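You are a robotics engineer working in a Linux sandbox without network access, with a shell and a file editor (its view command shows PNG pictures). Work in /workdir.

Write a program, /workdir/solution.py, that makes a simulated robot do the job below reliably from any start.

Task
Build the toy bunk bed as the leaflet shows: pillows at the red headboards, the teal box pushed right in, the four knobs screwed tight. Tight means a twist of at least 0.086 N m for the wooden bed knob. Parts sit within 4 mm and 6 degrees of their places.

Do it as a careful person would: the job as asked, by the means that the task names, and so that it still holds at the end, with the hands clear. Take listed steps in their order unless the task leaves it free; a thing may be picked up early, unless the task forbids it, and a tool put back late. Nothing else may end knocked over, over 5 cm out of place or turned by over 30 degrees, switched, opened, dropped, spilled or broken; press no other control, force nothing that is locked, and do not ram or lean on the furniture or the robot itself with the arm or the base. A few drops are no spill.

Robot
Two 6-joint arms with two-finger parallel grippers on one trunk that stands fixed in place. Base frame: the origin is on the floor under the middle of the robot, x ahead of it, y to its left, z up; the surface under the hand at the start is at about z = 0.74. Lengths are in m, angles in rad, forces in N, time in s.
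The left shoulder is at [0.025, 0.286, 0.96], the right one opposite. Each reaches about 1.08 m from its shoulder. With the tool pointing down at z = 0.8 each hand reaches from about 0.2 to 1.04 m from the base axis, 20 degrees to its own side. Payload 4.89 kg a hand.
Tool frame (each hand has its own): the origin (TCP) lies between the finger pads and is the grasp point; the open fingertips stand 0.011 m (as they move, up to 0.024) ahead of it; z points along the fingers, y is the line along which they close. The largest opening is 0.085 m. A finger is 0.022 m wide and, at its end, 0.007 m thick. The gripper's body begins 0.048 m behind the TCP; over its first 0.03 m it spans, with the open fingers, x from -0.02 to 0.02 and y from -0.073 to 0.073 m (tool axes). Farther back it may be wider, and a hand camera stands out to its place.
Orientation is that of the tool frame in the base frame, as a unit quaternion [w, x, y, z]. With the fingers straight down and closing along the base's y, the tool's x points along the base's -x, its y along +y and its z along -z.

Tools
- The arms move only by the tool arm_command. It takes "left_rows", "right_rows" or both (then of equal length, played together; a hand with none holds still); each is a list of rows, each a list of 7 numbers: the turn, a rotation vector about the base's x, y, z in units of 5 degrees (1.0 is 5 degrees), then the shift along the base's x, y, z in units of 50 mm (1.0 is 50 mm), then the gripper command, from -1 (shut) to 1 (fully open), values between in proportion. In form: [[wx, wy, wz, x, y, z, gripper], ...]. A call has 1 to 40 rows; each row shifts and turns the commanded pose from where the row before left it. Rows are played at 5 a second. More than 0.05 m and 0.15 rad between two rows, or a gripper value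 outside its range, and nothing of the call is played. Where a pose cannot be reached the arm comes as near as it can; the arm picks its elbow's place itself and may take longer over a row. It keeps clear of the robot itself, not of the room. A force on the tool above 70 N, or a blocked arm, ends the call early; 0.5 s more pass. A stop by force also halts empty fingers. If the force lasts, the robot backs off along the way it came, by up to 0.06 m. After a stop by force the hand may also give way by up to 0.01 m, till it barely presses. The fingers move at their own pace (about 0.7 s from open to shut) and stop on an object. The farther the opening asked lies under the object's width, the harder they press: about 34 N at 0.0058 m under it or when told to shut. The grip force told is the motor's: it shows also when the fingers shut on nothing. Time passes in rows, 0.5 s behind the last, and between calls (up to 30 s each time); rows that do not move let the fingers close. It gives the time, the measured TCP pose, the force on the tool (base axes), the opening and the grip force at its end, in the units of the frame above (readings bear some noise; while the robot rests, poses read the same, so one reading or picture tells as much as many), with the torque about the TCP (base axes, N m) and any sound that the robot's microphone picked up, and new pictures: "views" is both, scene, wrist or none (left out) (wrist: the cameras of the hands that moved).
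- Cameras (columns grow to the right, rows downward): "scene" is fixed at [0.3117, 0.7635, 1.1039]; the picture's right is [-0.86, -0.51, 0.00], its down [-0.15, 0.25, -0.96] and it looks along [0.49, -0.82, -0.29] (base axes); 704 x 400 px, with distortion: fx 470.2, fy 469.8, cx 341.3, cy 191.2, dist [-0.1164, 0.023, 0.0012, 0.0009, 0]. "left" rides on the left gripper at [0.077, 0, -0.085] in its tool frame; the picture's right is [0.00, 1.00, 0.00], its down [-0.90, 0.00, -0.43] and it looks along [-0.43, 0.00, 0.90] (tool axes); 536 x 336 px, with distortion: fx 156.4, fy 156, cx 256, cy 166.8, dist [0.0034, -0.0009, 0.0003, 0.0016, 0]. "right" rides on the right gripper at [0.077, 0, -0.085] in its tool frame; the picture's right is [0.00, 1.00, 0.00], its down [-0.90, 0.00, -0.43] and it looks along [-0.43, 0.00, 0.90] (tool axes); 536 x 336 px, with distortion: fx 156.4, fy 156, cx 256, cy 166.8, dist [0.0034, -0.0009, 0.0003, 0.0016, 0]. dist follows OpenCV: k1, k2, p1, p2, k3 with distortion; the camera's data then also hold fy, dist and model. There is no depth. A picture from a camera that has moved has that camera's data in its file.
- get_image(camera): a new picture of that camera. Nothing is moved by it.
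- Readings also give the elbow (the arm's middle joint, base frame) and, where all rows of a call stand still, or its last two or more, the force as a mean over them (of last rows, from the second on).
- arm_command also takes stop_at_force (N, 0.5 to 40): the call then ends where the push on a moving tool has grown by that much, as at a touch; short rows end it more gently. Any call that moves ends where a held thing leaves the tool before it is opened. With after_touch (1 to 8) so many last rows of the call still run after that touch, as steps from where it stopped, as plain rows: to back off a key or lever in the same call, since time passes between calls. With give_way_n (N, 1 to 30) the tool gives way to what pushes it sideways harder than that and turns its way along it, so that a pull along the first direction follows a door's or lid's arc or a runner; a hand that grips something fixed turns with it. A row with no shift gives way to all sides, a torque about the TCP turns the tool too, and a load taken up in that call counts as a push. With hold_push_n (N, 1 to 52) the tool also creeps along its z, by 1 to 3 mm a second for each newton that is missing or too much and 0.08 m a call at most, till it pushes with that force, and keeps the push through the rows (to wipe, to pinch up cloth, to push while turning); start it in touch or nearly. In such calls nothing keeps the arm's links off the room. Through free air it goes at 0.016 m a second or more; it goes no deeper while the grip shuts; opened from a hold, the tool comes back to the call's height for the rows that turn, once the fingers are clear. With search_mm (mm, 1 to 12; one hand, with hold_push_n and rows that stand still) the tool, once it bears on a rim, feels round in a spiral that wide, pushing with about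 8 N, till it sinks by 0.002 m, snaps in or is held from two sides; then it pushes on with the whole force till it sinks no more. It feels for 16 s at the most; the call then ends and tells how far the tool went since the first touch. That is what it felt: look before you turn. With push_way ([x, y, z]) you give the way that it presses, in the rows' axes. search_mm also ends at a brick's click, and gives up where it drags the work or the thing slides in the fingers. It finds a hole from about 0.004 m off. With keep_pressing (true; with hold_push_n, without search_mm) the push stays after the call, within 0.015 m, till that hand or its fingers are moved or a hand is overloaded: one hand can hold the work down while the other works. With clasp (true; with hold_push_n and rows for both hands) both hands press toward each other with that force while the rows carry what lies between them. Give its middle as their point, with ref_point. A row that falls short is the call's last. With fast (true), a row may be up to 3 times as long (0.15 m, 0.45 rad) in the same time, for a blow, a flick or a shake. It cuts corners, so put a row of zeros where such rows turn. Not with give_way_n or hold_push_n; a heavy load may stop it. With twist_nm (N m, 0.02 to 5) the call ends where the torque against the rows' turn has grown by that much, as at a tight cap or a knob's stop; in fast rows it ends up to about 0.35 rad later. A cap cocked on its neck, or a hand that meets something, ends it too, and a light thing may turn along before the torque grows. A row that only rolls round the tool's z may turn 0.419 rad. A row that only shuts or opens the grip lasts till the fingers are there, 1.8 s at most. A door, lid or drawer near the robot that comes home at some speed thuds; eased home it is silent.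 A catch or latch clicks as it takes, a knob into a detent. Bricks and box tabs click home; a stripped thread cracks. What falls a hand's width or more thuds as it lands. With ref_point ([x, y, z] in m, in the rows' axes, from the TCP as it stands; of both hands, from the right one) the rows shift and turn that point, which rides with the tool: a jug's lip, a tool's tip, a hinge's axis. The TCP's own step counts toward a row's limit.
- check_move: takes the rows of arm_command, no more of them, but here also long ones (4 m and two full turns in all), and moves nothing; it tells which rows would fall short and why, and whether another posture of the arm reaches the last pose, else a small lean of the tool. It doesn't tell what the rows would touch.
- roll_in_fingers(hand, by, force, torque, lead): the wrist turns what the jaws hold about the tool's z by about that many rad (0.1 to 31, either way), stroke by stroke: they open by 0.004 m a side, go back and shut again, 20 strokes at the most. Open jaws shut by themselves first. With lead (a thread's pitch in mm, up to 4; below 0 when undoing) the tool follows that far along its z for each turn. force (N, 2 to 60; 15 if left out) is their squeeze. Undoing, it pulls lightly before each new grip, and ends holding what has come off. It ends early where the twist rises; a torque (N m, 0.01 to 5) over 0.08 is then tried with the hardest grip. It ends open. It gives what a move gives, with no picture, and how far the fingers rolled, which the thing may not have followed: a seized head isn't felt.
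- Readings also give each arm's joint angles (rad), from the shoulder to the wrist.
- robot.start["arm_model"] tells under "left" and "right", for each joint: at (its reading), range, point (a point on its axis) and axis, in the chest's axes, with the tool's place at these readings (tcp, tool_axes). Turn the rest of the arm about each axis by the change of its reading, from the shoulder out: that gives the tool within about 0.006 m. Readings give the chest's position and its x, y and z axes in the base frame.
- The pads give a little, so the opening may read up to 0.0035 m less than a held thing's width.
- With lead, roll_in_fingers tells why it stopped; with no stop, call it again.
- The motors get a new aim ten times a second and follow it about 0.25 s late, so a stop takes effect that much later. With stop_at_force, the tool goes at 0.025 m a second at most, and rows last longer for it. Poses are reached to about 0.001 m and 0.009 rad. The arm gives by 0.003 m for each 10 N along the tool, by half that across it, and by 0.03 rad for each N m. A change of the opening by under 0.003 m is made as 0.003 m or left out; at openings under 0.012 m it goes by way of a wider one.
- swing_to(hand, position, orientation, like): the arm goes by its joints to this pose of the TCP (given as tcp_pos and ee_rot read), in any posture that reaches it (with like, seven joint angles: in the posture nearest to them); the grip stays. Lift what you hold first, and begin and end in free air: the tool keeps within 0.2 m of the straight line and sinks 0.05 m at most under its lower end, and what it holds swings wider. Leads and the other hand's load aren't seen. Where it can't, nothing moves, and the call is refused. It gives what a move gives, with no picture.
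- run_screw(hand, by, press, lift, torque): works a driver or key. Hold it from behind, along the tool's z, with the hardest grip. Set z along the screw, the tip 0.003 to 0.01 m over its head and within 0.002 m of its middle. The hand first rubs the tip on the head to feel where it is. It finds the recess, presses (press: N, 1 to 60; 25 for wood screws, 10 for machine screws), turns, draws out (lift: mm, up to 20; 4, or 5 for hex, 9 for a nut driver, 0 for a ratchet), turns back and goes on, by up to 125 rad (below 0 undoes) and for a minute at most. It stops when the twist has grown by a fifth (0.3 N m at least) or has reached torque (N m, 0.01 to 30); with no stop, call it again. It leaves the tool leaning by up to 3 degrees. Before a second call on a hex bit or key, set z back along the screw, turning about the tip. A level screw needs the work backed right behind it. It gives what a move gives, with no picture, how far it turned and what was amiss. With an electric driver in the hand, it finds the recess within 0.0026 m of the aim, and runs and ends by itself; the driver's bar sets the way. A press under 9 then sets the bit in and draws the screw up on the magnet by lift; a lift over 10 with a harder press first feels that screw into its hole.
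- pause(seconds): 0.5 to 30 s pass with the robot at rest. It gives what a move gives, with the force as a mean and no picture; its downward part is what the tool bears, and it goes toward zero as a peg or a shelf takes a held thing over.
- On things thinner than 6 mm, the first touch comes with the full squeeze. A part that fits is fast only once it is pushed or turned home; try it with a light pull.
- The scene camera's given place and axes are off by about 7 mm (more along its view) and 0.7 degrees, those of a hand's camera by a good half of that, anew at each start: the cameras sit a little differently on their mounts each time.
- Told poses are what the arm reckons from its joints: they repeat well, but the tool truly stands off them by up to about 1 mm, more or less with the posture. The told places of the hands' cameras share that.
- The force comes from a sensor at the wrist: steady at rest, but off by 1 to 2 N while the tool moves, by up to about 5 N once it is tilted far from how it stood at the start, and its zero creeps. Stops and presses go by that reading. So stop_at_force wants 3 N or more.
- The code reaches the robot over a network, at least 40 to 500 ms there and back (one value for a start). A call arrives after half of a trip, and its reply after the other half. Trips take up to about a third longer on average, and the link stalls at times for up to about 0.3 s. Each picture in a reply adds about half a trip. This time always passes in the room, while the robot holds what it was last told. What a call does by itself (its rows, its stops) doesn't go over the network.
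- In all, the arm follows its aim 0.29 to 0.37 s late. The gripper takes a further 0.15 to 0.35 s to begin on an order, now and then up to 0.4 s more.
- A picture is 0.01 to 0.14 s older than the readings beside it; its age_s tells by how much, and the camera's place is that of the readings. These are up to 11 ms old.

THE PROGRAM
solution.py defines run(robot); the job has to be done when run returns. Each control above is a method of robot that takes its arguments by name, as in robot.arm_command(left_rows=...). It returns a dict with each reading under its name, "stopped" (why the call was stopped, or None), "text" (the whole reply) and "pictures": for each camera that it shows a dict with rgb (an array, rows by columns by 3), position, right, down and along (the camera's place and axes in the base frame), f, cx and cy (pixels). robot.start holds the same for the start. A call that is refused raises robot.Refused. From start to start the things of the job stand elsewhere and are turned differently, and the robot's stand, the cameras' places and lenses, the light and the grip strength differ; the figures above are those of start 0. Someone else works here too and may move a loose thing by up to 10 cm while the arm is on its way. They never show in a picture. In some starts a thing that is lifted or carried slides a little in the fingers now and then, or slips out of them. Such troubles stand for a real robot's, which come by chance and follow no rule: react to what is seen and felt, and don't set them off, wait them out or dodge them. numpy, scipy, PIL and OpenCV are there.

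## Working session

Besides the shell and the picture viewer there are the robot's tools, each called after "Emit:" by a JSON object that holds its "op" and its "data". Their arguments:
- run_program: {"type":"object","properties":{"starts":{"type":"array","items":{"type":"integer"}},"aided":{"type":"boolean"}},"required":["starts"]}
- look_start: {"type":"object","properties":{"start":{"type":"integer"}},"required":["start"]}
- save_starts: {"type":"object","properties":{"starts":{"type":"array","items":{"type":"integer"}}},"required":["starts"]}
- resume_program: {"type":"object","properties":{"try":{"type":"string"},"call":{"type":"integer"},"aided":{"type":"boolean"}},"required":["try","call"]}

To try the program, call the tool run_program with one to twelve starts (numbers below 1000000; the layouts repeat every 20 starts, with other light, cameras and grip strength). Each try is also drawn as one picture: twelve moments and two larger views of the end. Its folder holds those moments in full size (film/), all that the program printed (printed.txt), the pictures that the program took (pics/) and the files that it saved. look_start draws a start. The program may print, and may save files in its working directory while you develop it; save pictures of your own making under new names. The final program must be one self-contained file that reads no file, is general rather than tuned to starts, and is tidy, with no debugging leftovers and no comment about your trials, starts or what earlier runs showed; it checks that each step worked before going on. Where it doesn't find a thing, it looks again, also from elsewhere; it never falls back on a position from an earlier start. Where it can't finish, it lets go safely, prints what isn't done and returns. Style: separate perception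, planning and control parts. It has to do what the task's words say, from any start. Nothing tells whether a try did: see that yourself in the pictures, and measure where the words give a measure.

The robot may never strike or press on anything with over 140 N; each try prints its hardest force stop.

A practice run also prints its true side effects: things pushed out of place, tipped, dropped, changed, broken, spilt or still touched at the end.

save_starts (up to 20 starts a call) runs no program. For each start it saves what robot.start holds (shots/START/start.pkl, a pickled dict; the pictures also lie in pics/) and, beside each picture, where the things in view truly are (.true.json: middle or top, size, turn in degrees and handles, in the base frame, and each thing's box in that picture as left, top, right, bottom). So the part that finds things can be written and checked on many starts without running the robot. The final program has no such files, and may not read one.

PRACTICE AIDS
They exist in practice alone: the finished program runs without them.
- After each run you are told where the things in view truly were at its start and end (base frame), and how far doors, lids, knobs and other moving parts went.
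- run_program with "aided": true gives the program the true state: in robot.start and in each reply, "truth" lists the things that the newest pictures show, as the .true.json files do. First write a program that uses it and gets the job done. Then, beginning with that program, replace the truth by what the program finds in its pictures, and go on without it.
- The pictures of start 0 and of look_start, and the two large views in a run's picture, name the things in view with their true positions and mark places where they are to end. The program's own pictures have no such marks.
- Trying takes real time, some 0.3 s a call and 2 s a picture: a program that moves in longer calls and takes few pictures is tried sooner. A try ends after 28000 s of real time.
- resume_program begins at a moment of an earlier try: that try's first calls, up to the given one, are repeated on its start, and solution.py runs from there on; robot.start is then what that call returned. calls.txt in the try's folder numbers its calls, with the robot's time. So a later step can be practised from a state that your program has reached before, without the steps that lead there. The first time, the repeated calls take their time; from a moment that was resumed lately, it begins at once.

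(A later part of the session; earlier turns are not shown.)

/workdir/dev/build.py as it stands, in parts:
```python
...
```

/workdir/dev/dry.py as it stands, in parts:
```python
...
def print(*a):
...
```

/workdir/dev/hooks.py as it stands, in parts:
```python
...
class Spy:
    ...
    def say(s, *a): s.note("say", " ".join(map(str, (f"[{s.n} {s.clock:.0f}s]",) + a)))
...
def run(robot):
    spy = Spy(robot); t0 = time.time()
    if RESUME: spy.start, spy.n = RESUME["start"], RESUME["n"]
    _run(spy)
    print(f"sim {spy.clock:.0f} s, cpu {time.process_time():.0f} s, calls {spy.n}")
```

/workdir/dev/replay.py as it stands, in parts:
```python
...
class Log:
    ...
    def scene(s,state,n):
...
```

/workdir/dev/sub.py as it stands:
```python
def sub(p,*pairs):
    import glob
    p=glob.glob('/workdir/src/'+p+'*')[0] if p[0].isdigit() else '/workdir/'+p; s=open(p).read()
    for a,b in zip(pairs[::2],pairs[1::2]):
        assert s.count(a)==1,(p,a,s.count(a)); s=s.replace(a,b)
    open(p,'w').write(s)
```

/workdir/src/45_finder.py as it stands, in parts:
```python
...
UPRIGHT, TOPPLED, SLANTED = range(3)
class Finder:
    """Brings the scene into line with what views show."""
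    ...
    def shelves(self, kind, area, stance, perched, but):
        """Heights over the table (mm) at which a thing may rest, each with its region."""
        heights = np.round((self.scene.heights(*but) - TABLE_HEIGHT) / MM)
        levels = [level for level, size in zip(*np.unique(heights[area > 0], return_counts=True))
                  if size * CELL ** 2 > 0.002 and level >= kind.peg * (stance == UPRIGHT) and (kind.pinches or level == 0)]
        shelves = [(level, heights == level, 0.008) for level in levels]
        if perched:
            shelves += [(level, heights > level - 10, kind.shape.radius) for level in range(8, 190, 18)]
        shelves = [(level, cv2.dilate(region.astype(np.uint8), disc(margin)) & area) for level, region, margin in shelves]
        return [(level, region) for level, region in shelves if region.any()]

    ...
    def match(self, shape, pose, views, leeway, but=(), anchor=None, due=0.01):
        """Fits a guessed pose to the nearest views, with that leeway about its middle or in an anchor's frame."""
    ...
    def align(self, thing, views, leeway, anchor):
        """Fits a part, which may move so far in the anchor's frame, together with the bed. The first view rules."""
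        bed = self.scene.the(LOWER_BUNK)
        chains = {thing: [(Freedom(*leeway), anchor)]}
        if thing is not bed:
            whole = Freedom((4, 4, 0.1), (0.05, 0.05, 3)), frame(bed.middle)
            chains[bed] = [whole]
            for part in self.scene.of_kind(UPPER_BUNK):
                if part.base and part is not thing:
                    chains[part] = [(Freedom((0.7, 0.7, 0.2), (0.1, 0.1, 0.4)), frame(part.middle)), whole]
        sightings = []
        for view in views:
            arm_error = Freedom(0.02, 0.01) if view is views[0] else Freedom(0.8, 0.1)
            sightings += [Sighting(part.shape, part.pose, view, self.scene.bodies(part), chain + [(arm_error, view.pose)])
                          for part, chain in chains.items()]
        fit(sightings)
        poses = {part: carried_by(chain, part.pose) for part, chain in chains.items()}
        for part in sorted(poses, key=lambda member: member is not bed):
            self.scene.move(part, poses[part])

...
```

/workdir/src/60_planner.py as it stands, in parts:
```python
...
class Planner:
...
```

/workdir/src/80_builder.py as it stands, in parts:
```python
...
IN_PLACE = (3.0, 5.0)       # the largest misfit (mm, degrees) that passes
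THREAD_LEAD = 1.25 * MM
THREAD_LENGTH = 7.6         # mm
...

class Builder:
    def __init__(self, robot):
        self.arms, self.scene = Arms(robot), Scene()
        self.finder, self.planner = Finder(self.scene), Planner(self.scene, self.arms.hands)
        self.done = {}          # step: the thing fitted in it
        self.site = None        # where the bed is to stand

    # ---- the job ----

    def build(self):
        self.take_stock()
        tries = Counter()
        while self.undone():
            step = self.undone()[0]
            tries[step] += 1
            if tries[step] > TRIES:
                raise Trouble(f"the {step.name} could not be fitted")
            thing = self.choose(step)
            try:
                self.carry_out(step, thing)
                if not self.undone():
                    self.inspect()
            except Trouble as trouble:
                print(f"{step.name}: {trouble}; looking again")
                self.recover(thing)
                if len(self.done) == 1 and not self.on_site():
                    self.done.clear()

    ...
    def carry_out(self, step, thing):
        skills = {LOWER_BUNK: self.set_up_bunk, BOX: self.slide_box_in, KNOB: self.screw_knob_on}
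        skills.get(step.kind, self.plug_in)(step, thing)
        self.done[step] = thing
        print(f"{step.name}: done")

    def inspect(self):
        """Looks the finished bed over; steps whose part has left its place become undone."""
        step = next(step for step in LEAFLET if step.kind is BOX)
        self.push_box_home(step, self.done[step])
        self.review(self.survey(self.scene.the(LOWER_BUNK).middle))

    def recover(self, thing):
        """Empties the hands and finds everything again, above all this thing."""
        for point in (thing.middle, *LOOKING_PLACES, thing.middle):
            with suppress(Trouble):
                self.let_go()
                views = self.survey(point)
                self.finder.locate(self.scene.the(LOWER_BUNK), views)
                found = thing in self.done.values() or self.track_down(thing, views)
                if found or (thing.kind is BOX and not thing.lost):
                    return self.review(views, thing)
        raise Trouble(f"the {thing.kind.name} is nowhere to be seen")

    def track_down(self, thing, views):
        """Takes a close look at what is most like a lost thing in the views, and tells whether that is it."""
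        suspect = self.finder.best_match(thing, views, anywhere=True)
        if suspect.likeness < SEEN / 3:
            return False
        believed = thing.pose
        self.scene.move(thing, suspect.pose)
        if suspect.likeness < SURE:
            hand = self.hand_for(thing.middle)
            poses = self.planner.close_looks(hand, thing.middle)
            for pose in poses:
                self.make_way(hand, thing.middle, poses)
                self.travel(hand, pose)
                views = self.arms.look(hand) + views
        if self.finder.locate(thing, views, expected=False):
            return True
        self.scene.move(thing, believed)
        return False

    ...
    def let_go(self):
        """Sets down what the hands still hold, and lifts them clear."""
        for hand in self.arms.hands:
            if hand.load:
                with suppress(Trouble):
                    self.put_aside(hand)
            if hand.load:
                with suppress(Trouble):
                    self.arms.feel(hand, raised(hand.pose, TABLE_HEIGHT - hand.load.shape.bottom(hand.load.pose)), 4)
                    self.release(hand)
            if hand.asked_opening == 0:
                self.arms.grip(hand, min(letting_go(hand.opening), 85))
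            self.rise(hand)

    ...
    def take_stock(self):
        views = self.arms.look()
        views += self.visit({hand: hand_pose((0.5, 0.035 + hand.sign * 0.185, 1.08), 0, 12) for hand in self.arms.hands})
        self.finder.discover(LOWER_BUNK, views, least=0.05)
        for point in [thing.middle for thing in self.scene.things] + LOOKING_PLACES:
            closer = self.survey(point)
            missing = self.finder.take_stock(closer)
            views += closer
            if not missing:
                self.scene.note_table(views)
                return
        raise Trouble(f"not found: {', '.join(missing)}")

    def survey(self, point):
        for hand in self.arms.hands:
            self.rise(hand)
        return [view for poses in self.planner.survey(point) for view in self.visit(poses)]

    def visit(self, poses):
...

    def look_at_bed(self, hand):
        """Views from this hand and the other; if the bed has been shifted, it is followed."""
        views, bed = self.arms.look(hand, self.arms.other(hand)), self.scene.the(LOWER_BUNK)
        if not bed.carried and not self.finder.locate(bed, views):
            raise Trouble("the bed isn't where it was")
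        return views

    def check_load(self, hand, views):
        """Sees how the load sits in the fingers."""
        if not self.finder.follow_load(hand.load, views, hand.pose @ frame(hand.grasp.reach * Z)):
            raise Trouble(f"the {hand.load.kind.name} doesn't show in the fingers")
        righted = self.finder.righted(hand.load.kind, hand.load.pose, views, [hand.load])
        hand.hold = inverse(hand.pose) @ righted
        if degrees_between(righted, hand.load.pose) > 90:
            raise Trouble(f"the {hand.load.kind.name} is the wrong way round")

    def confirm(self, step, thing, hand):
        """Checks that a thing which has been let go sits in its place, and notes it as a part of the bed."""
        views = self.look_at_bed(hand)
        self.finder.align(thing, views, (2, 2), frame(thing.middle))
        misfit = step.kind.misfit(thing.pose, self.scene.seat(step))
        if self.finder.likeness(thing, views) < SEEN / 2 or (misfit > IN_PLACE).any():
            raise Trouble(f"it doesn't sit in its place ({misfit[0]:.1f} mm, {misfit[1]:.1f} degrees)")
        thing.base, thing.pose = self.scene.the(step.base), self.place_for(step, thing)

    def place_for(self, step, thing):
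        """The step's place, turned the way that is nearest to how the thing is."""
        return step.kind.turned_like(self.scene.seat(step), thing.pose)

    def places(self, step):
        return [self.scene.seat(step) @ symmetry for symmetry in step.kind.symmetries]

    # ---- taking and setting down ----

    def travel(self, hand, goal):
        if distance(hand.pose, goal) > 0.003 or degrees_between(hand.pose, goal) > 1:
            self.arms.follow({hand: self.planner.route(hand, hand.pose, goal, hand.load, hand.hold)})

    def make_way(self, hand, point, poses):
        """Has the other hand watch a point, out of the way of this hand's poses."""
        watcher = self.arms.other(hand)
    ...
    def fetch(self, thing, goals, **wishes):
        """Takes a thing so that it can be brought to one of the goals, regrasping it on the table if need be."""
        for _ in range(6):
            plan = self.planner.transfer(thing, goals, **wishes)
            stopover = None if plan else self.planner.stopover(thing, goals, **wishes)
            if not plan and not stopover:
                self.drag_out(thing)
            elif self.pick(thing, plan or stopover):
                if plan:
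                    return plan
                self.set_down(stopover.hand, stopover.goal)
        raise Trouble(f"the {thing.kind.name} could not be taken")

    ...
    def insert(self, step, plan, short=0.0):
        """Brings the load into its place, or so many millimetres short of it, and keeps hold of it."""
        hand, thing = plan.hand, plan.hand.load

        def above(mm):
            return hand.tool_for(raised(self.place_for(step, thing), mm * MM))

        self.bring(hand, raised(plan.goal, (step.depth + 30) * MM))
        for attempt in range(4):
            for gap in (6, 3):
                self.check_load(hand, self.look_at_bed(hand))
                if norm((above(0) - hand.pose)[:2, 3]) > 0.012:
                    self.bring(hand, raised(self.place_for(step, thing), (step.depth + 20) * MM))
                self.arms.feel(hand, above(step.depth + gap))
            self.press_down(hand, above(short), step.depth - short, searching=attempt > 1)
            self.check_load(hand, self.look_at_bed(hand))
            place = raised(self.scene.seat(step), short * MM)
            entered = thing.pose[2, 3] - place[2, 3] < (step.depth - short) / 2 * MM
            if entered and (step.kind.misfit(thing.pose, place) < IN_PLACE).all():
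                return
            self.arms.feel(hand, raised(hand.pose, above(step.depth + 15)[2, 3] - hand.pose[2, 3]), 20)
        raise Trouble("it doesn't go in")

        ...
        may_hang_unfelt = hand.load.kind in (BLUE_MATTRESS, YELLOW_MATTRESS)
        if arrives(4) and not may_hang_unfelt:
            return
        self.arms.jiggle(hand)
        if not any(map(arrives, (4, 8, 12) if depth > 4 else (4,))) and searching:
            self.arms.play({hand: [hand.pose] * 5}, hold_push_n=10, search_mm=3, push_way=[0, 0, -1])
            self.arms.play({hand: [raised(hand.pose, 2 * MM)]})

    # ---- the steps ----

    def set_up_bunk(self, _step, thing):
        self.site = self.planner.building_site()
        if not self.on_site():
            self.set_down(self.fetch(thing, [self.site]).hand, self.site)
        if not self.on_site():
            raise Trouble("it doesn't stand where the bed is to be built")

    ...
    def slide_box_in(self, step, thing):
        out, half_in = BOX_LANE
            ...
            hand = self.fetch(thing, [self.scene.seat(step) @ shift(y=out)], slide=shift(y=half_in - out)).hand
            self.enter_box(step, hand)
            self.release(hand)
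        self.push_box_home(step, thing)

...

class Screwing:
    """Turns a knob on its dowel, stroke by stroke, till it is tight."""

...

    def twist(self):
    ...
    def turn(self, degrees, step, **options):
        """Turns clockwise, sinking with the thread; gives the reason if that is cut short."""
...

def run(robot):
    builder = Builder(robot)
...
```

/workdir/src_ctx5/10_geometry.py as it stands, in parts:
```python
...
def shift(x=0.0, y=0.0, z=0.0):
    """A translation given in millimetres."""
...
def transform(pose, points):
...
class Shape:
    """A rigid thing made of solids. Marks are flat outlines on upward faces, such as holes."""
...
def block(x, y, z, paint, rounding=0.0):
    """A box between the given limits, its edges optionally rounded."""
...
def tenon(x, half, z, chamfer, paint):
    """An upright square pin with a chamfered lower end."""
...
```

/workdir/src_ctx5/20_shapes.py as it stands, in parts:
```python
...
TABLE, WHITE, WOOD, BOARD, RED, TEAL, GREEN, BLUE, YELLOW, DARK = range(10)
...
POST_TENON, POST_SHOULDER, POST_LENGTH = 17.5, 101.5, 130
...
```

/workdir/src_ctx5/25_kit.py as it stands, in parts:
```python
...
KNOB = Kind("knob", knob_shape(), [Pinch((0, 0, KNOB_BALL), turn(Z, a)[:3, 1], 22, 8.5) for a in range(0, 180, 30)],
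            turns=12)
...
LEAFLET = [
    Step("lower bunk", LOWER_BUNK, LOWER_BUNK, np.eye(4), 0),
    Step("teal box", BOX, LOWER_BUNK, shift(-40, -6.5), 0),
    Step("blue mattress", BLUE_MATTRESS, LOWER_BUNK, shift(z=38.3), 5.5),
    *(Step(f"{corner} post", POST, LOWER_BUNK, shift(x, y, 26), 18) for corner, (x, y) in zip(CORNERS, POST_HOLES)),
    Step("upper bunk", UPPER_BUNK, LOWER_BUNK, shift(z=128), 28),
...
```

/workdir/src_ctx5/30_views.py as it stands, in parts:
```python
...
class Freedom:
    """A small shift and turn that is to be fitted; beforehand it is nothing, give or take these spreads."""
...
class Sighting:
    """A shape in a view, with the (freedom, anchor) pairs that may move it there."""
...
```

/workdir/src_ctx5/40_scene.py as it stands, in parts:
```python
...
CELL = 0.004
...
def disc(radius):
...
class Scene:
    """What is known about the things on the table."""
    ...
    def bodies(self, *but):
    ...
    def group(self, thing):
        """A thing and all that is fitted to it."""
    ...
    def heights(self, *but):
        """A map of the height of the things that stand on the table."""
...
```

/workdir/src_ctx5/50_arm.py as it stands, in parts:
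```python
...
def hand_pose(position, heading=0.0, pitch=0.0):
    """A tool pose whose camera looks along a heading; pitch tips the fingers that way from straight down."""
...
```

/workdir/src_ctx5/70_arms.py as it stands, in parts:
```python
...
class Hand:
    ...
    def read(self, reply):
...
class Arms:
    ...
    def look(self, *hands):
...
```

Emit:
{"op": "run_program", "data": {"starts": [100,101,102,103]}}

```text
start 100: the program ran to its end; ended at 1264 s after 604 calls; force stops 0; side effects: none; picture: runs/025_start100/film.png
truly, at the start (base frame, m): lower toy bunk middle [0.822, 0.069, 0.779], turned -175.0 degrees; upper toy bunk middle [0.888, 0.292, 0.765], turned -86.0 degrees; blue toy mattress middle [0.665, 0.322, 0.76], turned -90.0 degrees; yellow toy mattress middle [0.787, 0.285, 0.76], turned -86.0 degrees; toy bed post middle [0.935, -0.095, 0.81], turned -99.0 degrees; toy bed post middle [0.927, -0.142, 0.81], turned -99.0 degrees; toy bed post middle [0.92, -0.19, 0.81], turned -99.0 degrees; toy bed post middle [0.912, -0.237, 0.81], turned -99.0 degrees; long guard rail middle [0.855, -0.136, 0.775], turned -99.0 degrees; short guard rail middle [0.805, -0.103, 0.775], turned -99.0 degrees; toy ladder middle [0.845, -0.264, 0.83], turned -99.0 degrees; toy bed box middle [0.754, -0.236, 0.773], turned -99.0 degrees; wooden bed knob middle [0.692, -0.065, 0.782], turned -99.0 degrees; wooden bed knob middle [0.683, -0.124, 0.782], turned -99.0 degrees; wooden bed knob middle [0.674, -0.183, 0.782], turned -99.0 degrees; wooden bed knob middle [0.664, -0.242, 0.782], turned -99.0 degrees
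truly, at the end (base frame, m): lower toy bunk middle [0.553, 0.032, 0.779], turned -91.0 degrees; upper toy bunk middle [0.561, 0.032, 0.884], turned -91.0 degrees; blue toy mattress middle [0.561, 0.032, 0.79], turned -91.0 degrees; yellow toy mattress middle [0.561, 0.032, 0.892], turned -91.0 degrees; toy bed post middle [0.597, 0.117, 0.831], turned -4.0 degrees; toy bed post middle [0.593, -0.055, 0.831], turned 176.0 degrees; toy bed post middle [0.529, 0.118, 0.831], turned 176.0 degrees; toy bed post middle [0.525, -0.053, 0.831], turned -94.0 degrees; long guard rail middle [0.598, 0.031, 0.898], turned 89.0 degrees; short guard rail middle [0.525, 0.062, 0.898], turned -91.0 degrees; toy ladder middle [0.509, -0.013, 0.827], turned -91.0 degrees; toy bed box middle [0.55, 0.072, 0.75], turned -91.0 degrees; wooden bed knob middle [0.597, 0.117, 0.905], turned 30.0 degrees; wooden bed knob middle [0.593, -0.055, 0.905], turned -5.0 degrees; wooden bed knob middle [0.529, 0.118, 0.905], turned 65.0 degrees; wooden bed knob middle [0.525, -0.054, 0.905], turned -5.0 degrees
lower bunk: done
teal box: done
blue mattress: done
back head post: done
back foot post: done
front head post: done
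front foot post: done
upper bunk: done
back head knob: done
back foot knob: done
front head knob: done
front foot knob: done
yellow mattress: done
long rail: done
short rail: done
ladder: done
The bunk bed is built.

start 101: the program ran to its end; ended at 1438 s after 657 calls; force stops 0; side effects: none; picture: runs/025_start101/film.png
truly, at the start (base frame, m): lower toy bunk middle [0.702, 0.007, 0.779], turned -72.0 degrees; upper toy bunk middle [0.735, 0.248, 0.765], turned -89.0 degrees; blue toy mattress middle [0.515, 0.146, 0.76], turned 103.0 degrees; yellow toy mattress middle [0.634, 0.246, 0.76], turned -89.0 degrees; toy bed post middle [0.777, -0.161, 0.81], turned -94.0 degrees; toy bed post middle [0.773, -0.209, 0.81], turned -94.0 degrees; toy bed post middle [0.769, -0.257, 0.81], turned -94.0 degrees; toy bed post middle [0.766, -0.305, 0.81], turned -94.0 degrees; long guard rail middle [0.701, -0.209, 0.775], turned -94.0 degrees; short guard rail middle [0.648, -0.179, 0.775], turned -94.0 degrees; toy ladder middle [0.701, -0.337, 0.83], turned -94.0 degrees; toy bed box middle [0.608, -0.317, 0.773], turned -94.0 degrees; wooden bed knob middle [0.533, -0.15, 0.782], turned -94.0 degrees; wooden bed knob middle [0.528, -0.21, 0.782], turned -94.0 degrees; wooden bed knob middle [0.524, -0.27, 0.782], turned -94.0 degrees; wooden bed knob middle [0.519, -0.33, 0.782], turned -94.0 degrees
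truly, at the end (base frame, m): lower toy bunk middle [0.406, -0.063, 0.779], turned -93.0 degrees; upper toy bunk middle [0.415, -0.063, 0.884], turned -93.0 degrees; blue toy mattress middle [0.415, -0.063, 0.79], turned -94.0 degrees; yellow toy mattress middle [0.414, -0.063, 0.892], turned -93.0 degrees; toy bed post middle [0.454, 0.02, 0.831], turned 175.0 degrees; toy bed post middle [0.443, -0.151, 0.831], turned 175.0 degrees; toy bed post middle [0.386, 0.024, 0.831], turned 174.0 degrees; toy bed post middle [0.376, -0.147, 0.831], turned -96.0 degrees; long guard rail middle [0.452, -0.065, 0.898], turned 87.0 degrees; short guard rail middle [0.379, -0.031, 0.898], turned -93.0 degrees; toy ladder middle [0.361, -0.107, 0.827], turned -94.0 degrees; toy bed box middle [0.406, -0.023, 0.75], turned -93.0 degrees; wooden bed knob middle [0.454, 0.02, 0.905], turned 26.0 degrees; wooden bed knob middle [0.386, 0.024, 0.905], turned 23.0 degrees; wooden bed knob middle [0.444, -0.151, 0.905], turned 28.0 degrees; wooden bed knob middle [0.376, -0.147, 0.905], turned 25.0 degrees
lower bunk: done
teal box: done
blue mattress: the blue mattress slipped out of the fingers; looking again
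blue mattress: done
back head post: done
back foot post: done
front head post: done
front foot post: done
upper bunk: done
back head knob: done
back foot knob: the knob isn't where it was; looking again
back foot knob: done
front head knob: done
front foot knob: done
yellow mattress: done
long rail: done
short rail: done
ladder: done
The bunk bed is built.

start 102: the program ran to its end; ended at 1221 s after 603 calls; force stops 0; side effects: none; picture: runs/025_start102/film.png
truly, at the start (base frame, m): lower toy bunk middle [0.638, 0.042, 0.779], turned -5.0 degrees; upper toy bunk middle [0.693, 0.295, 0.765], turned -90.0 degrees; blue toy mattress middle [0.442, 0.305, 0.759], turned 135.0 degrees; yellow toy mattress middle [0.592, 0.295, 0.76], turned -90.0 degrees; toy bed post middle [0.734, -0.096, 0.81], turned -92.0 degrees; toy bed post middle [0.732, -0.144, 0.81], turned -92.0 degrees; toy bed post middle [0.73, -0.192, 0.81], turned -92.0 degrees; toy bed post middle [0.728, -0.24, 0.81], turned -92.0 degrees; long guard rail middle [0.66, -0.146, 0.775], turned -92.0 degrees; short guard rail middle [0.606, -0.119, 0.775], turned -92.0 degrees; toy ladder middle [0.665, -0.274, 0.83], turned -92.0 degrees; toy bed box middle [0.571, -0.257, 0.773], turned -92.0 degrees; wooden bed knob middle [0.49, -0.094, 0.782], turned -92.0 degrees; wooden bed knob middle [0.488, -0.154, 0.782], turned -92.0 degrees; wooden bed knob middle [0.485, -0.214, 0.782], turned -92.0 degrees; wooden bed knob middle [0.483, -0.274, 0.782], turned -92.0 degrees
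truly, at the end (base frame, m): lower toy bunk middle [0.509, 0.062, 0.779], turned -89.0 degrees; upper toy bunk middle [0.518, 0.063, 0.884], turned -90.0 degrees; blue toy mattress middle [0.517, 0.063, 0.79], turned -90.0 degrees; yellow toy mattress middle [0.518, 0.063, 0.892], turned -89.0 degrees; toy bed post middle [0.551, 0.149, 0.831], turned 178.0 degrees; toy bed post middle [0.553, -0.023, 0.831], turned 178.0 degrees; toy bed post middle [0.483, 0.148, 0.831], turned 178.0 degrees; toy bed post middle [0.485, -0.024, 0.831], turned -92.0 degrees; long guard rail middle [0.555, 0.063, 0.898], turned 90.0 degrees; short guard rail middle [0.481, 0.092, 0.898], turned -90.0 degrees; toy ladder middle [0.467, 0.016, 0.827], turned -89.0 degrees; toy bed box middle [0.505, 0.103, 0.75], turned -89.0 degrees; wooden bed knob middle [0.551, 0.149, 0.905], turned -57.0 degrees; wooden bed knob middle [0.553, -0.023, 0.905], turned 5.0 degrees; wooden bed knob middle [0.483, 0.148, 0.905], turned 36.0 degrees; wooden bed knob middle [0.485, -0.024, 0.905], turned 5.0 degrees
lower bunk: done
teal box: done
blue mattress: done
back head post: done
back foot post: done
front head post: done
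front foot post: done
upper bunk: done
back head knob: done
back foot knob: done
front head knob: done
front foot knob: done
yellow mattress: done
long rail: done
short rail: done
ladder: done
The bunk bed is built.

start 103: the program ran to its end; ended at 1344 s after 602 calls; force stops 0; side effects: none; picture: runs/025_start103/film.png
truly, at the start (base frame, m): lower toy bunk middle [0.819, 0.048, 0.779], turned 119.0 degrees; upper toy bunk middle [0.84, 0.314, 0.765], turned -85.0 degrees; blue toy mattress middle [0.598, 0.236, 0.759], turned 163.0 degrees; yellow toy mattress middle [0.739, 0.306, 0.76], turned -85.0 degrees; toy bed post middle [0.876, -0.116, 0.81], turned -85.0 degrees; toy bed post middle [0.88, -0.164, 0.81], turned -85.0 degrees; toy bed post middle [0.885, -0.212, 0.81], turned -85.0 degrees; toy bed post middle [0.889, -0.26, 0.81], turned -85.0 degrees; long guard rail middle [0.809, -0.176, 0.775], turned -85.0 degrees; short guard rail middle [0.752, -0.156, 0.775], turned -85.0 degrees; toy ladder middle [0.831, -0.302, 0.83], turned -85.0 degrees; toy bed box middle [0.736, -0.298, 0.773], turned -85.0 degrees; wooden bed knob middle [0.634, -0.147, 0.782], turned -85.0 degrees; wooden bed knob middle [0.639, -0.207, 0.782], turned -85.0 degrees; wooden bed knob middle [0.645, -0.266, 0.782], turned -85.0 degrees; wooden bed knob middle [0.65, -0.326, 0.782], turned -85.0 degrees
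truly, at the end (base frame, m): lower toy bunk middle [0.511, 0.034, 0.779], turned -90.0 degrees; upper toy bunk middle [0.519, 0.034, 0.884], turned -90.0 degrees; blue toy mattress middle [0.519, 0.034, 0.79], turned -90.0 degrees; yellow toy mattress middle [0.519, 0.034, 0.892], turned -90.0 degrees; toy bed post middle [0.553, 0.12, 0.831], turned 178.0 degrees; toy bed post middle [0.553, -0.052, 0.831], turned 177.0 degrees; toy bed post middle [0.485, 0.12, 0.831], turned 177.0 degrees; toy bed post middle [0.485, -0.052, 0.831], turned -93.0 degrees; long guard rail middle [0.556, 0.034, 0.898], turned 90.0 degrees; short guard rail middle [0.482, 0.064, 0.898], turned -90.0 degrees; toy ladder middle [0.468, -0.012, 0.827], turned 90.0 degrees; toy bed box middle [0.508, 0.073, 0.75], turned -90.0 degrees; wooden bed knob middle [0.553, 0.12, 0.905], turned 49.0 degrees; wooden bed knob middle [0.553, -0.052, 0.905], turned 16.0 degrees; wooden bed knob middle [0.485, 0.12, 0.905], turned 45.0 degrees; wooden bed knob middle [0.485, -0.052, 0.905], turned 103.0 degrees
lower bunk: done
teal box: done
blue mattress: done
back head post: done
back foot post: done
front head post: done
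front foot post: done
upper bunk: done
back head knob: done
back foot knob: done
front head knob: done
front foot knob: done
yellow mattress: done
long rail: done
short rail: done
ladder: done
The bunk bed is built.
```

View /workdir/runs/025_start101/film.png

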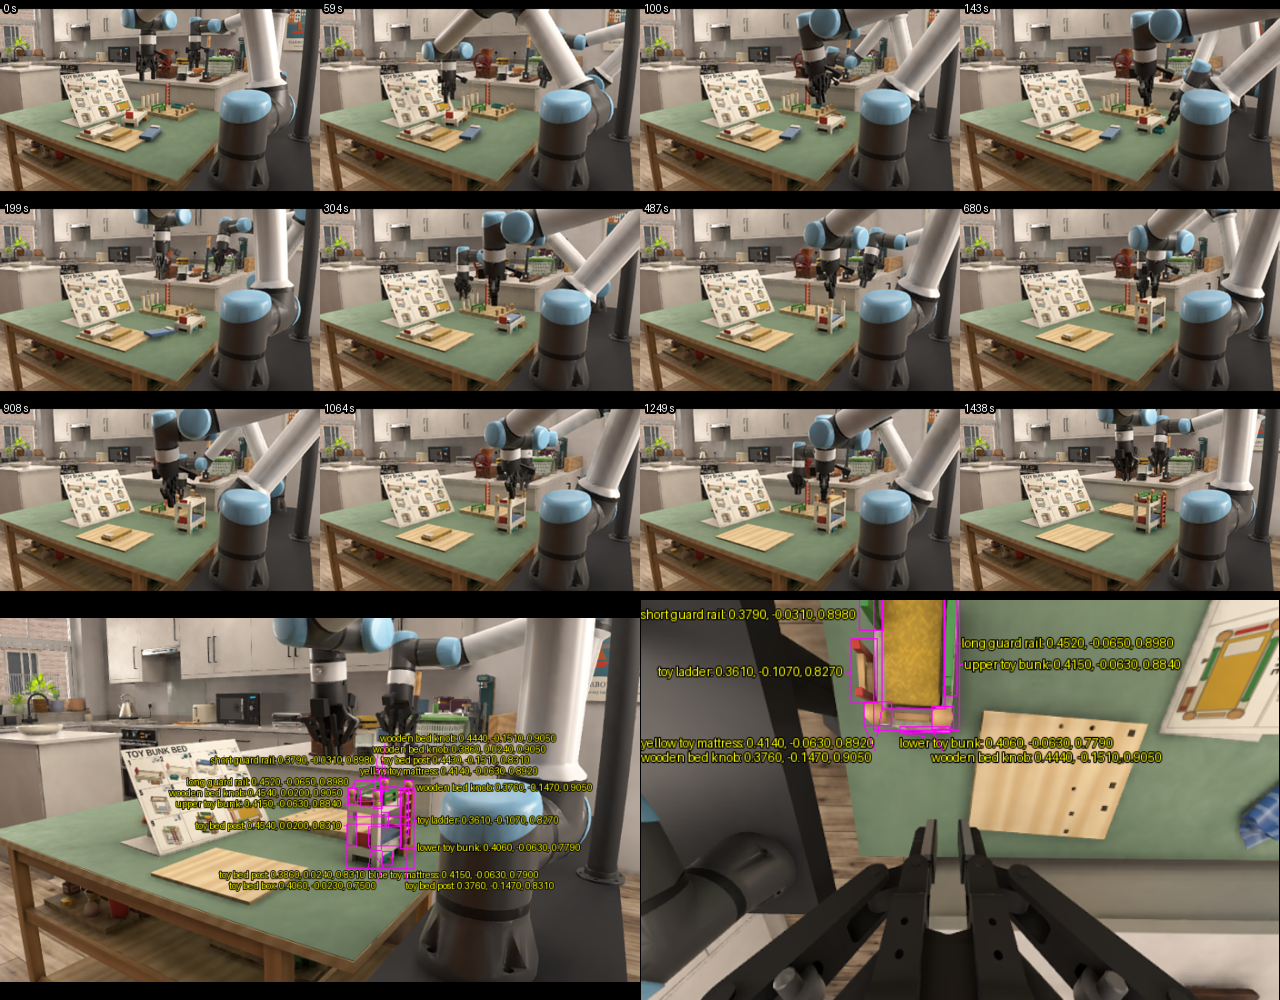

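```bash
cd /workdir && cp solution.py /workdir/dev/final_025.py && ls runs/025_start101 runs/025_start101/film; head -30 runs/025_start101/calls.txt | cut -c1-200; grep -B1 "FAIL\|Error" /tmp/dryC.txt | cut -c1-260; wc -l /tmp/dryC.txt; grep -c "bad" /tmp/dryC.txt;  grep -o "gap 0.[0-9]*" /tmp/dryC.txt | sort | uniq -c
```

```text
runs/025_start101:
calls.txt
film
film.png
pics
printed.txt
solution.py

runs/025_start101/film:
00_0s.png
01_59s.png
02_100s.png
03_143s.png
04_199s.png
05_304s.png
06_487s.png
07_680s.png
08_908s.png
09_1064s.png
10_1249s.png
11_1438s.png
1 0.2 s get_image
2 0.6 s get_image
3 4.0 s arm_command
4 4.2 s get_image
5 4.6 s get_image
6 7.8 s arm_command
7 9.1 s arm_command
8 11.0 s arm_command
9 11.3 s get_image
10 11.7 s get_image
11 16.1 s arm_command
12 16.3 s get_image
13 16.7 s get_image
14 21.1 s arm_command
15 21.3 s get_image
16 21.7 s get_image
17 26.4 s arm_command
18 26.8 s get_image
19 27.1 s get_image
20 53.0 s arm_command
21 54.9 s arm_command
22 59.2 s arm_command
23 61.0 s arm_command
24 61.3 s get_image
25 65.5 s arm_command
26 65.8 s get_image
27 67.2 s arm_command
28 68.9 s arm_command
29 70.8 s arm_command
30 74.9 s arm_command
280 /tmp/dryC.txt
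6
      1 gap 0.11
      2 gap 0.15
      3 gap 0.16
      1 gap 0.17
```

```bash
cd /workdir && grep "bad\|gap 0.1[0-5]" /tmp/dryC.txt | cut -c1-260; awk 'length>120 {print FILENAME": "FNR": "$0}' src/*.py; python3 -m pyflakes solution.py 2>&1 | head
```

```text
20 front foot post  r[0,0,62]>[0,0,-70] t[-18,0,70] +10 l[-38,-25,-28]>[-17,-42,114] t[-19,0,102] +14 bad 20  6s
21 teal box  r[15,-43,68]>[-42,18,19] t[0,10,-5] +6 l[46,-44,34]>[-16,25,56] t[0,-33,23] +14 bad 3  13s
21 front foot post  r[-17,-42,-66]>[9,44,-77] t[-19,0,102] +14 bad 4  
22 teal box  l[-1,45,88]>[45,0,0] t[0,-10,-5] +14 PARK r[18,-58,69]>[-19,-24,-50] t[0,-33,23] +14  gap 0.11 12s
24 front foot post  r[29,-36,46]>[-35,-30,-35] t[-19,0,80] +6 bad 2  
26 front head knob  r[42,-7,-24]>[-37,28,32] t[-20,7,40] +10 l[0,0,-45]>[0,0,-39] t[0,0,44] +14 bad 2  
29 front head knob  l[31,25,-21]>[-25,39,53] t[-18,1,40] +14 PARK PARK PARK r[0,0,40]>[0,0,9] t[0,0,44] +14  gap 0.15 9s
33 front foot post  l[24,39,-55]>[-32,33,41] t[-19,0,102] +14 bad 7  
36 back foot knob  r[-12,-29,69]>[35,-53,-131] t[-20,8,37] +10 r[0,0,-26]>[0,0,6] t[0,0,44] +14  gap 0.15 11s
src/10_geometry.py: 180:         """The pose in which the shape rests on the plane z = 0 with about that side down, its middle over the origin."""
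src/20_shapes.py: 49:     return Shape([tenon(0, 4.9, (0, POST_TENON), 1.5, WOOD), block(7.9, 7.9, (POST_TENON, POST_SHOULDER), WHITE), dowel])
src/40_scene.py: 59:         bodies = [(transform(thing.pose, solid.points), solid.paint) for thing in things for solid in thing.shape.solids]
src/45_finder.py: 32:                   if size * CELL ** 2 > 0.002 and level >= kind.peg * (stance == UPRIGHT) and (kind.pinches or level == 0)]
src/45_finder.py: 36:         shelves = [(level, cv2.dilate(region.astype(np.uint8), disc(margin)) & area) for level, region, margin in shelves]
src/45_finder.py: 200:             sightings += [Sighting(part.shape, part.pose, view, self.scene.bodies(part), chain + [(arm_error, view.pose)])
src/60_planner.py: 222:         for ahead, aside, heading, pitch in ((-0.1, 0.2, 0, 15), (0, 0.2, -90, 0), (0.06, 0.2, 0, -15), (0, 0.18, 90, -8)):
src/80_builder.py: 131:         views += self.visit({hand: hand_pose((0.5, 0.035 + hand.sign * 0.185, 1.08), 0, 12) for hand in self.arms.hands})
python3.13: No module named pyflakes
```

```bash
cd /workdir && cat > /tmp/e3.py <<'EOF'
import re
exec(open('/workdir/dev/sub.py').read())
sub('10','''"""The pose in which the shape rests on the plane z = 0 with about that side down, its middle over the origin."""''',
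 '''"""The pose in which the shape rests over the origin, on the plane z = 0, with about that side down."""''')
sub('20','''    return Shape([tenon(0, 4.9, (0, POST_TENON), 1.5, WOOD), block(7.9, 7.9, (POST_TENON, POST_SHOULDER), WHITE), dowel])
''','''    shaft = block(7.9, 7.9, (POST_TENON, POST_SHOULDER), WHITE)
    return Shape([tenon(0, 4.9, (0, POST_TENON), 1.5, WOOD), shaft, dowel])
''')
sub('40','''        bodies = [(transform(thing.pose, solid.points), solid.paint) for thing in things for solid in thing.shape.solids]
''','''        bodies = [(transform(thing.pose, solid.points), solid.paint)
                  for thing in things for solid in thing.shape.solids]
''')
sub('45','''        levels = [level for level, size in zip(*np.unique(heights[area > 0], return_counts=True))
                  if size * CELL ** 2 > 0.002 and level >= kind.peg * (stance == UPRIGHT) and (kind.pinches or level == 0)]
''','''        lowest, highest = kind.peg * (stance == UPRIGHT), np.inf if kind in KIT_PARTS else 0
        levels = [level for level, size in zip(*np.unique(heights[area > 0], return_counts=True))
                  if size * CELL ** 2 > 0.002 and lowest <= level <= highest]
'''.replace('kind in KIT_PARTS','kind.pinches'),
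'''        shelves = [(level, cv2.dilate(region.astype(np.uint8), disc(margin)) & area) for level, region, margin in shelves]
''','''        shelves = [(level, cv2.dilate(region.astype(np.uint8), disc(margin)) & area)
                   for level, region, margin in shelves]
''',
'''            arm_error = Freedom(0.02, 0.01) if view is views[0] else Freedom(0.8, 0.1)
            sightings += [Sighting(part.shape, part.pose, view, self.scene.bodies(part), chain + [(arm_error, view.pose)])
''','''            arm_error = (Freedom(0.02, 0.01) if view is views[0] else Freedom(0.8, 0.1)), view.pose
            sightings += [Sighting(part.shape, part.pose, view, self.scene.bodies(part), chain + [arm_error])
''')
sub('60','''        for ahead, aside, heading, pitch in ((-0.1, 0.2, 0, 15), (0, 0.2, -90, 0), (0.06, 0.2, 0, -15), (0, 0.18, 90, -8)):
''','''        stations = (-0.1, 0.2, 0, 15), (0, 0.2, -90, 0), (0.06, 0.2, 0, -15), (0, 0.18, 90, -8)
        for ahead, aside, heading, pitch in stations:
''','''    def survey(self, point):
''','''    def overview(self):
        """Poses from which the hands see the whole table."""
        return {hand: hand_pose((0.5, 0.035 + hand.sign * 0.185, 1.08), 0, 12) for hand in self.hands}

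    def survey(self, point):
''')
sub('80','''        views = self.arms.look()
        views += self.visit({hand: hand_pose((0.5, 0.035 + hand.sign * 0.185, 1.08), 0, 12) for hand in self.arms.hands})
''','''        """Finds the whole kit and the free room on the table."""
        views = self.arms.look() + self.visit(self.planner.overview())
''','''    def survey(self, point):
''','''    def survey(self, point):
        """Views of a point's surroundings from all sides."""
''','''    def travel(self, hand, goal):
''','''    def travel(self, hand, goal):
        """Moves a hand to a pose, over everything on the table."""
''')
s=open('/workdir/src/80_builder.py').read()
head=s[:s.index('class Builder:')]; body=s[s.index('class Builder:'):s.index('class Screwing:')]
screw=s[s.index('class Screwing:'):s.index('def run(robot)')]
body=re.sub(r'    # ---- .* ----\n\n','',body)
M={re.match(r'    def (\w+)',m).group(1):m.rstrip('\n')+'\n' for m in re.split(r'(?m)^(?=    def )',body)[1:]}
used=set()
def part(title,*names):
    used.update(names); return (f'    # ---- {title} ----\n\n' if title else '')+'\n'.join(M[n] for n in names)
bar='# '+'='*86+'\n'
open('/workdir/src/75_handler.py','w').write(bar+'# Control: looking at things and handling them\n'+bar+'''
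class Handler:
    def __init__(self, robot):
        self.arms, self.scene = Arms(robot), Scene()
        self.finder, self.planner = Finder(self.scene), Planner(self.scene, self.arms.hands)

'''+'\n'.join([part('getting about','travel','rise','make_way','hover','bring','hand_for'),
  part('looking','take_stock','survey','visit','track_down','look_at_bed','check_load'),
  part('taking and setting down','fetch','drag_out','pick','release','set_down','put_aside','let_go')]))
open('/workdir/src/78_screwing.py','w').write(bar+'# Control: screwing a knob on\n'+bar+'\n'+head[head.index('THREAD_LEAD'):]+screw.rstrip('\n')+'\n')
open('/workdir/src/80_builder.py','w').write(head[:head.index('THREAD_LEAD')]+'''

class Builder(Handler):
    def __init__(self, robot):
        super().__init__(robot)
        self.done = {}          # step: the thing fitted in it
        self.site = None        # where the bed is to stand

'''+'\n'.join([part('the job','build','undone','choose','carry_out','inspect','recover','review'),
  part('fitting a part','places','place_for','insert','press_down','confirm'),
  part('the steps','set_up_bunk','on_site','plug_in','slide_box_in','enter_box','push_box_home','screw_knob_on')])+'\n\n'+s[s.index('def run(robot)'):])
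print(set(M)-used)
sub('80','''    except Trouble as trouble:
        print(f"Giving up: {trouble}. Not''','''    except Exception as error:
        print(f"Giving up: {error}. Not''')
EOF
python3 /tmp/e3.py && sed -i 's/^    _run(spy)$/    _build = Builder.build\n    def build(b):\n        try: _build(b)\n        except Exception as e:\n            if not isinstance(e, Trouble): traceback.print_exc(); print(traceback.format_exc())\n            raise\n    Builder.build = build\n    _run(spy)/' dev/hooks.py && OMP_NUM_THREADS=1 python3 dev/dry.py 21 | tail -3; cat dev/tw.py; python3 dev/tw.py 022_start38 022_start39 | cut -c1-250 | head -20
```

```text
{'__init__'}
21 short rail  r[0,0,76]>[0,0,54] t[0,0,57] +14   
21 ladder  r[0,0,-89]>[0,0,62] t[0,0,172] +14   
21 site [410. -60.] rows 2950
exec(open('/workdir/dev/load.py').read()); sys.path.insert(0,'/workdir/dev')
from build import records
for run in sys.argv[1:]:
  on=False; prev={}
  for r in records(run):
    if r[0]=='step':
        if on: print(run[-7:],round(tot),' '.join(out)[-int(os.environ.get('W',260)):])
        on='knob' in r[2]; out=[]; tot=0
    if r[0]!='call': continue
    _,n,k,st=r; h='right' if 'right_rows' in k else 'left'; R=np.array(k[h+'_rows']); j=np.degrees(st[h+'_joint angles'][-1])
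    if on and R[0,6]==-1 and R[:,2].sum()<-0.5 and abs(R[:,3:6].sum(0)).max()<0.1:
        d=abs(j-prev[h]); tot+=d; T=round(st[h+'_wrist_torque'][2]*100)
        out.append(f"({d:.0f}{'!'*bool(st['stopped'])}){T}" if len(R)>2 or d>5.5 else str(T))
    prev[h]=j
start38 2185 (239)3 (310)2 (310)2 (310)2 (310)3 (310)2 (310)2 (71!)-8 9 12 15 17
start38 2186 (240)2 (310)2 (311)3 (310)3 (310)1 (310)2 (310)2 (75!)-7 10 15 15
start38 2184 (240)2 (310)1 (310)1 (310)1 (310)1 (310)3 (310)1 (65!)-4 8 11 13 15 17
start38 2185 (241)3 (311)1 (310)1 (310)1 (310)2 (311)0 (309)-1 (68!)-7 11 12 16 15
start39 2185 (241)-1 (310)0 (310)-1 (310)0 (310)0 (310)0 (310)1 (77!)-13 13 16
start39 2234 (240)0 (310)0 (310)0 (310)0 (310)0 (310)0 (310)0 (119!)-8 9 11 13 15
start39 2188 (241)1 (310)0 (311)0 (310)0 (310)1 (310)0 (310)1 (70!)-7 9 12 14 15
start39 2187 (243)1 (310)0 (310)0 (310)1 (310)0 (310)0 (310)1 (76!)-11 14 17
```

```bash
cd /workdir && cat > dev/xcock.py <<'EOF'
def EXTRA(b, spy):
    insert, seat, tilts = b.insert, b.scene.seat, [4, 7, 10, 15]
    def _insert(step, plan, short=0.0):
        if step.kind is KNOB and tilts:
            a = tilts.pop(0); spy.say("TILT", a)
            b.scene.seat = lambda s: seat(s) @ shift(z=9) @ turn(X, a) @ shift(z=-9)
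        try: return insert(step, plan, short)
        finally: b.scene.seat = seat
    b.insert = _insert
    b.undone = lambda: [s for s in LEAFLET[:12] if s not in b.done]
    b.inspect = lambda: None
EOF
python3 dev/build.py resume 022_start38 "back head knob" dev/xcock.py
```

```text
resume at call 246
```

Emit:
{"op": "resume_program", "data": {"try": "022_start38", "call": 246, "aided": true}}

```text
start 38: the program ran to its end; ended at 1374 s after 365 calls; force stops 0; side effects: none; picture: runs/026_start38/film.png
truly, at the start (base frame, m): lower toy bunk middle [0.755, 0.121, 0.779], turned 93.0 degrees; upper toy bunk middle [0.843, 0.345, 0.765], turned -90.0 degrees; blue toy mattress middle [0.636, 0.239, 0.76], turned 98.0 degrees; yellow toy mattress middle [0.742, 0.345, 0.76], turned -90.0 degrees; toy bed post middle [0.875, -0.065, 0.81], turned -82.0 degrees; toy bed post middle [0.881, -0.112, 0.81], turned -82.0 degrees; toy bed post middle [0.888, -0.16, 0.81], turned -82.0 degrees; toy bed post middle [0.895, -0.207, 0.81], turned -82.0 degrees; long guard rail middle [0.811, -0.128, 0.775], turned -82.0 degrees; short guard rail middle [0.753, -0.111, 0.775], turned -82.0 degrees; toy ladder middle [0.839, -0.253, 0.83], turned -82.0 degrees; toy bed box middle [0.744, -0.253, 0.773], turned -82.0 degrees; wooden bed knob middle [0.634, -0.107, 0.782], turned -82.0 degrees; wooden bed knob middle [0.643, -0.167, 0.782], turned -82.0 degrees; wooden bed knob middle [0.651, -0.226, 0.782], turned -82.0 degrees; wooden bed knob middle [0.66, -0.286, 0.782], turned -82.0 degrees
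truly, at the end (base frame, m): lower toy bunk middle [0.497, 0.032, 0.779], turned -93.0 degrees; upper toy bunk middle [0.506, 0.031, 0.884], turned -93.0 degrees; blue toy mattress middle [0.505, 0.032, 0.79], turned -93.0 degrees; yellow toy mattress middle [0.742, 0.345, 0.76], turned -90.0 degrees; toy bed post middle [0.543, 0.116, 0.831], turned 175.0 degrees; toy bed post middle [0.535, -0.056, 0.831], turned 175.0 degrees; toy bed post middle [0.475, 0.119, 0.831], turned -95.0 degrees; toy bed post middle [0.467, -0.053, 0.831], turned -96.0 degrees; long guard rail middle [0.811, -0.128, 0.775], turned -82.0 degrees; short guard rail middle [0.753, -0.111, 0.775], turned -82.0 degrees; toy ladder middle [0.839, -0.253, 0.83], turned -82.0 degrees; toy bed box middle [0.494, 0.073, 0.75], turned -93.0 degrees; wooden bed knob middle [0.543, 0.116, 0.905], turned 50.0 degrees; wooden bed knob middle [0.535, -0.056, 0.905], turned 138.0 degrees; wooden bed knob middle [0.475, 0.119, 0.905], turned -10.0 degrees; wooden bed knob middle [0.467, -0.053, 0.905], turned 165.0 degrees
back head knob: done
back foot knob: done
front head knob: done
front foot knob: it doesn't go in; looking again
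front foot knob: done
The bunk bed is built.
sim 1374 s, cpu 104 s, calls 611
```

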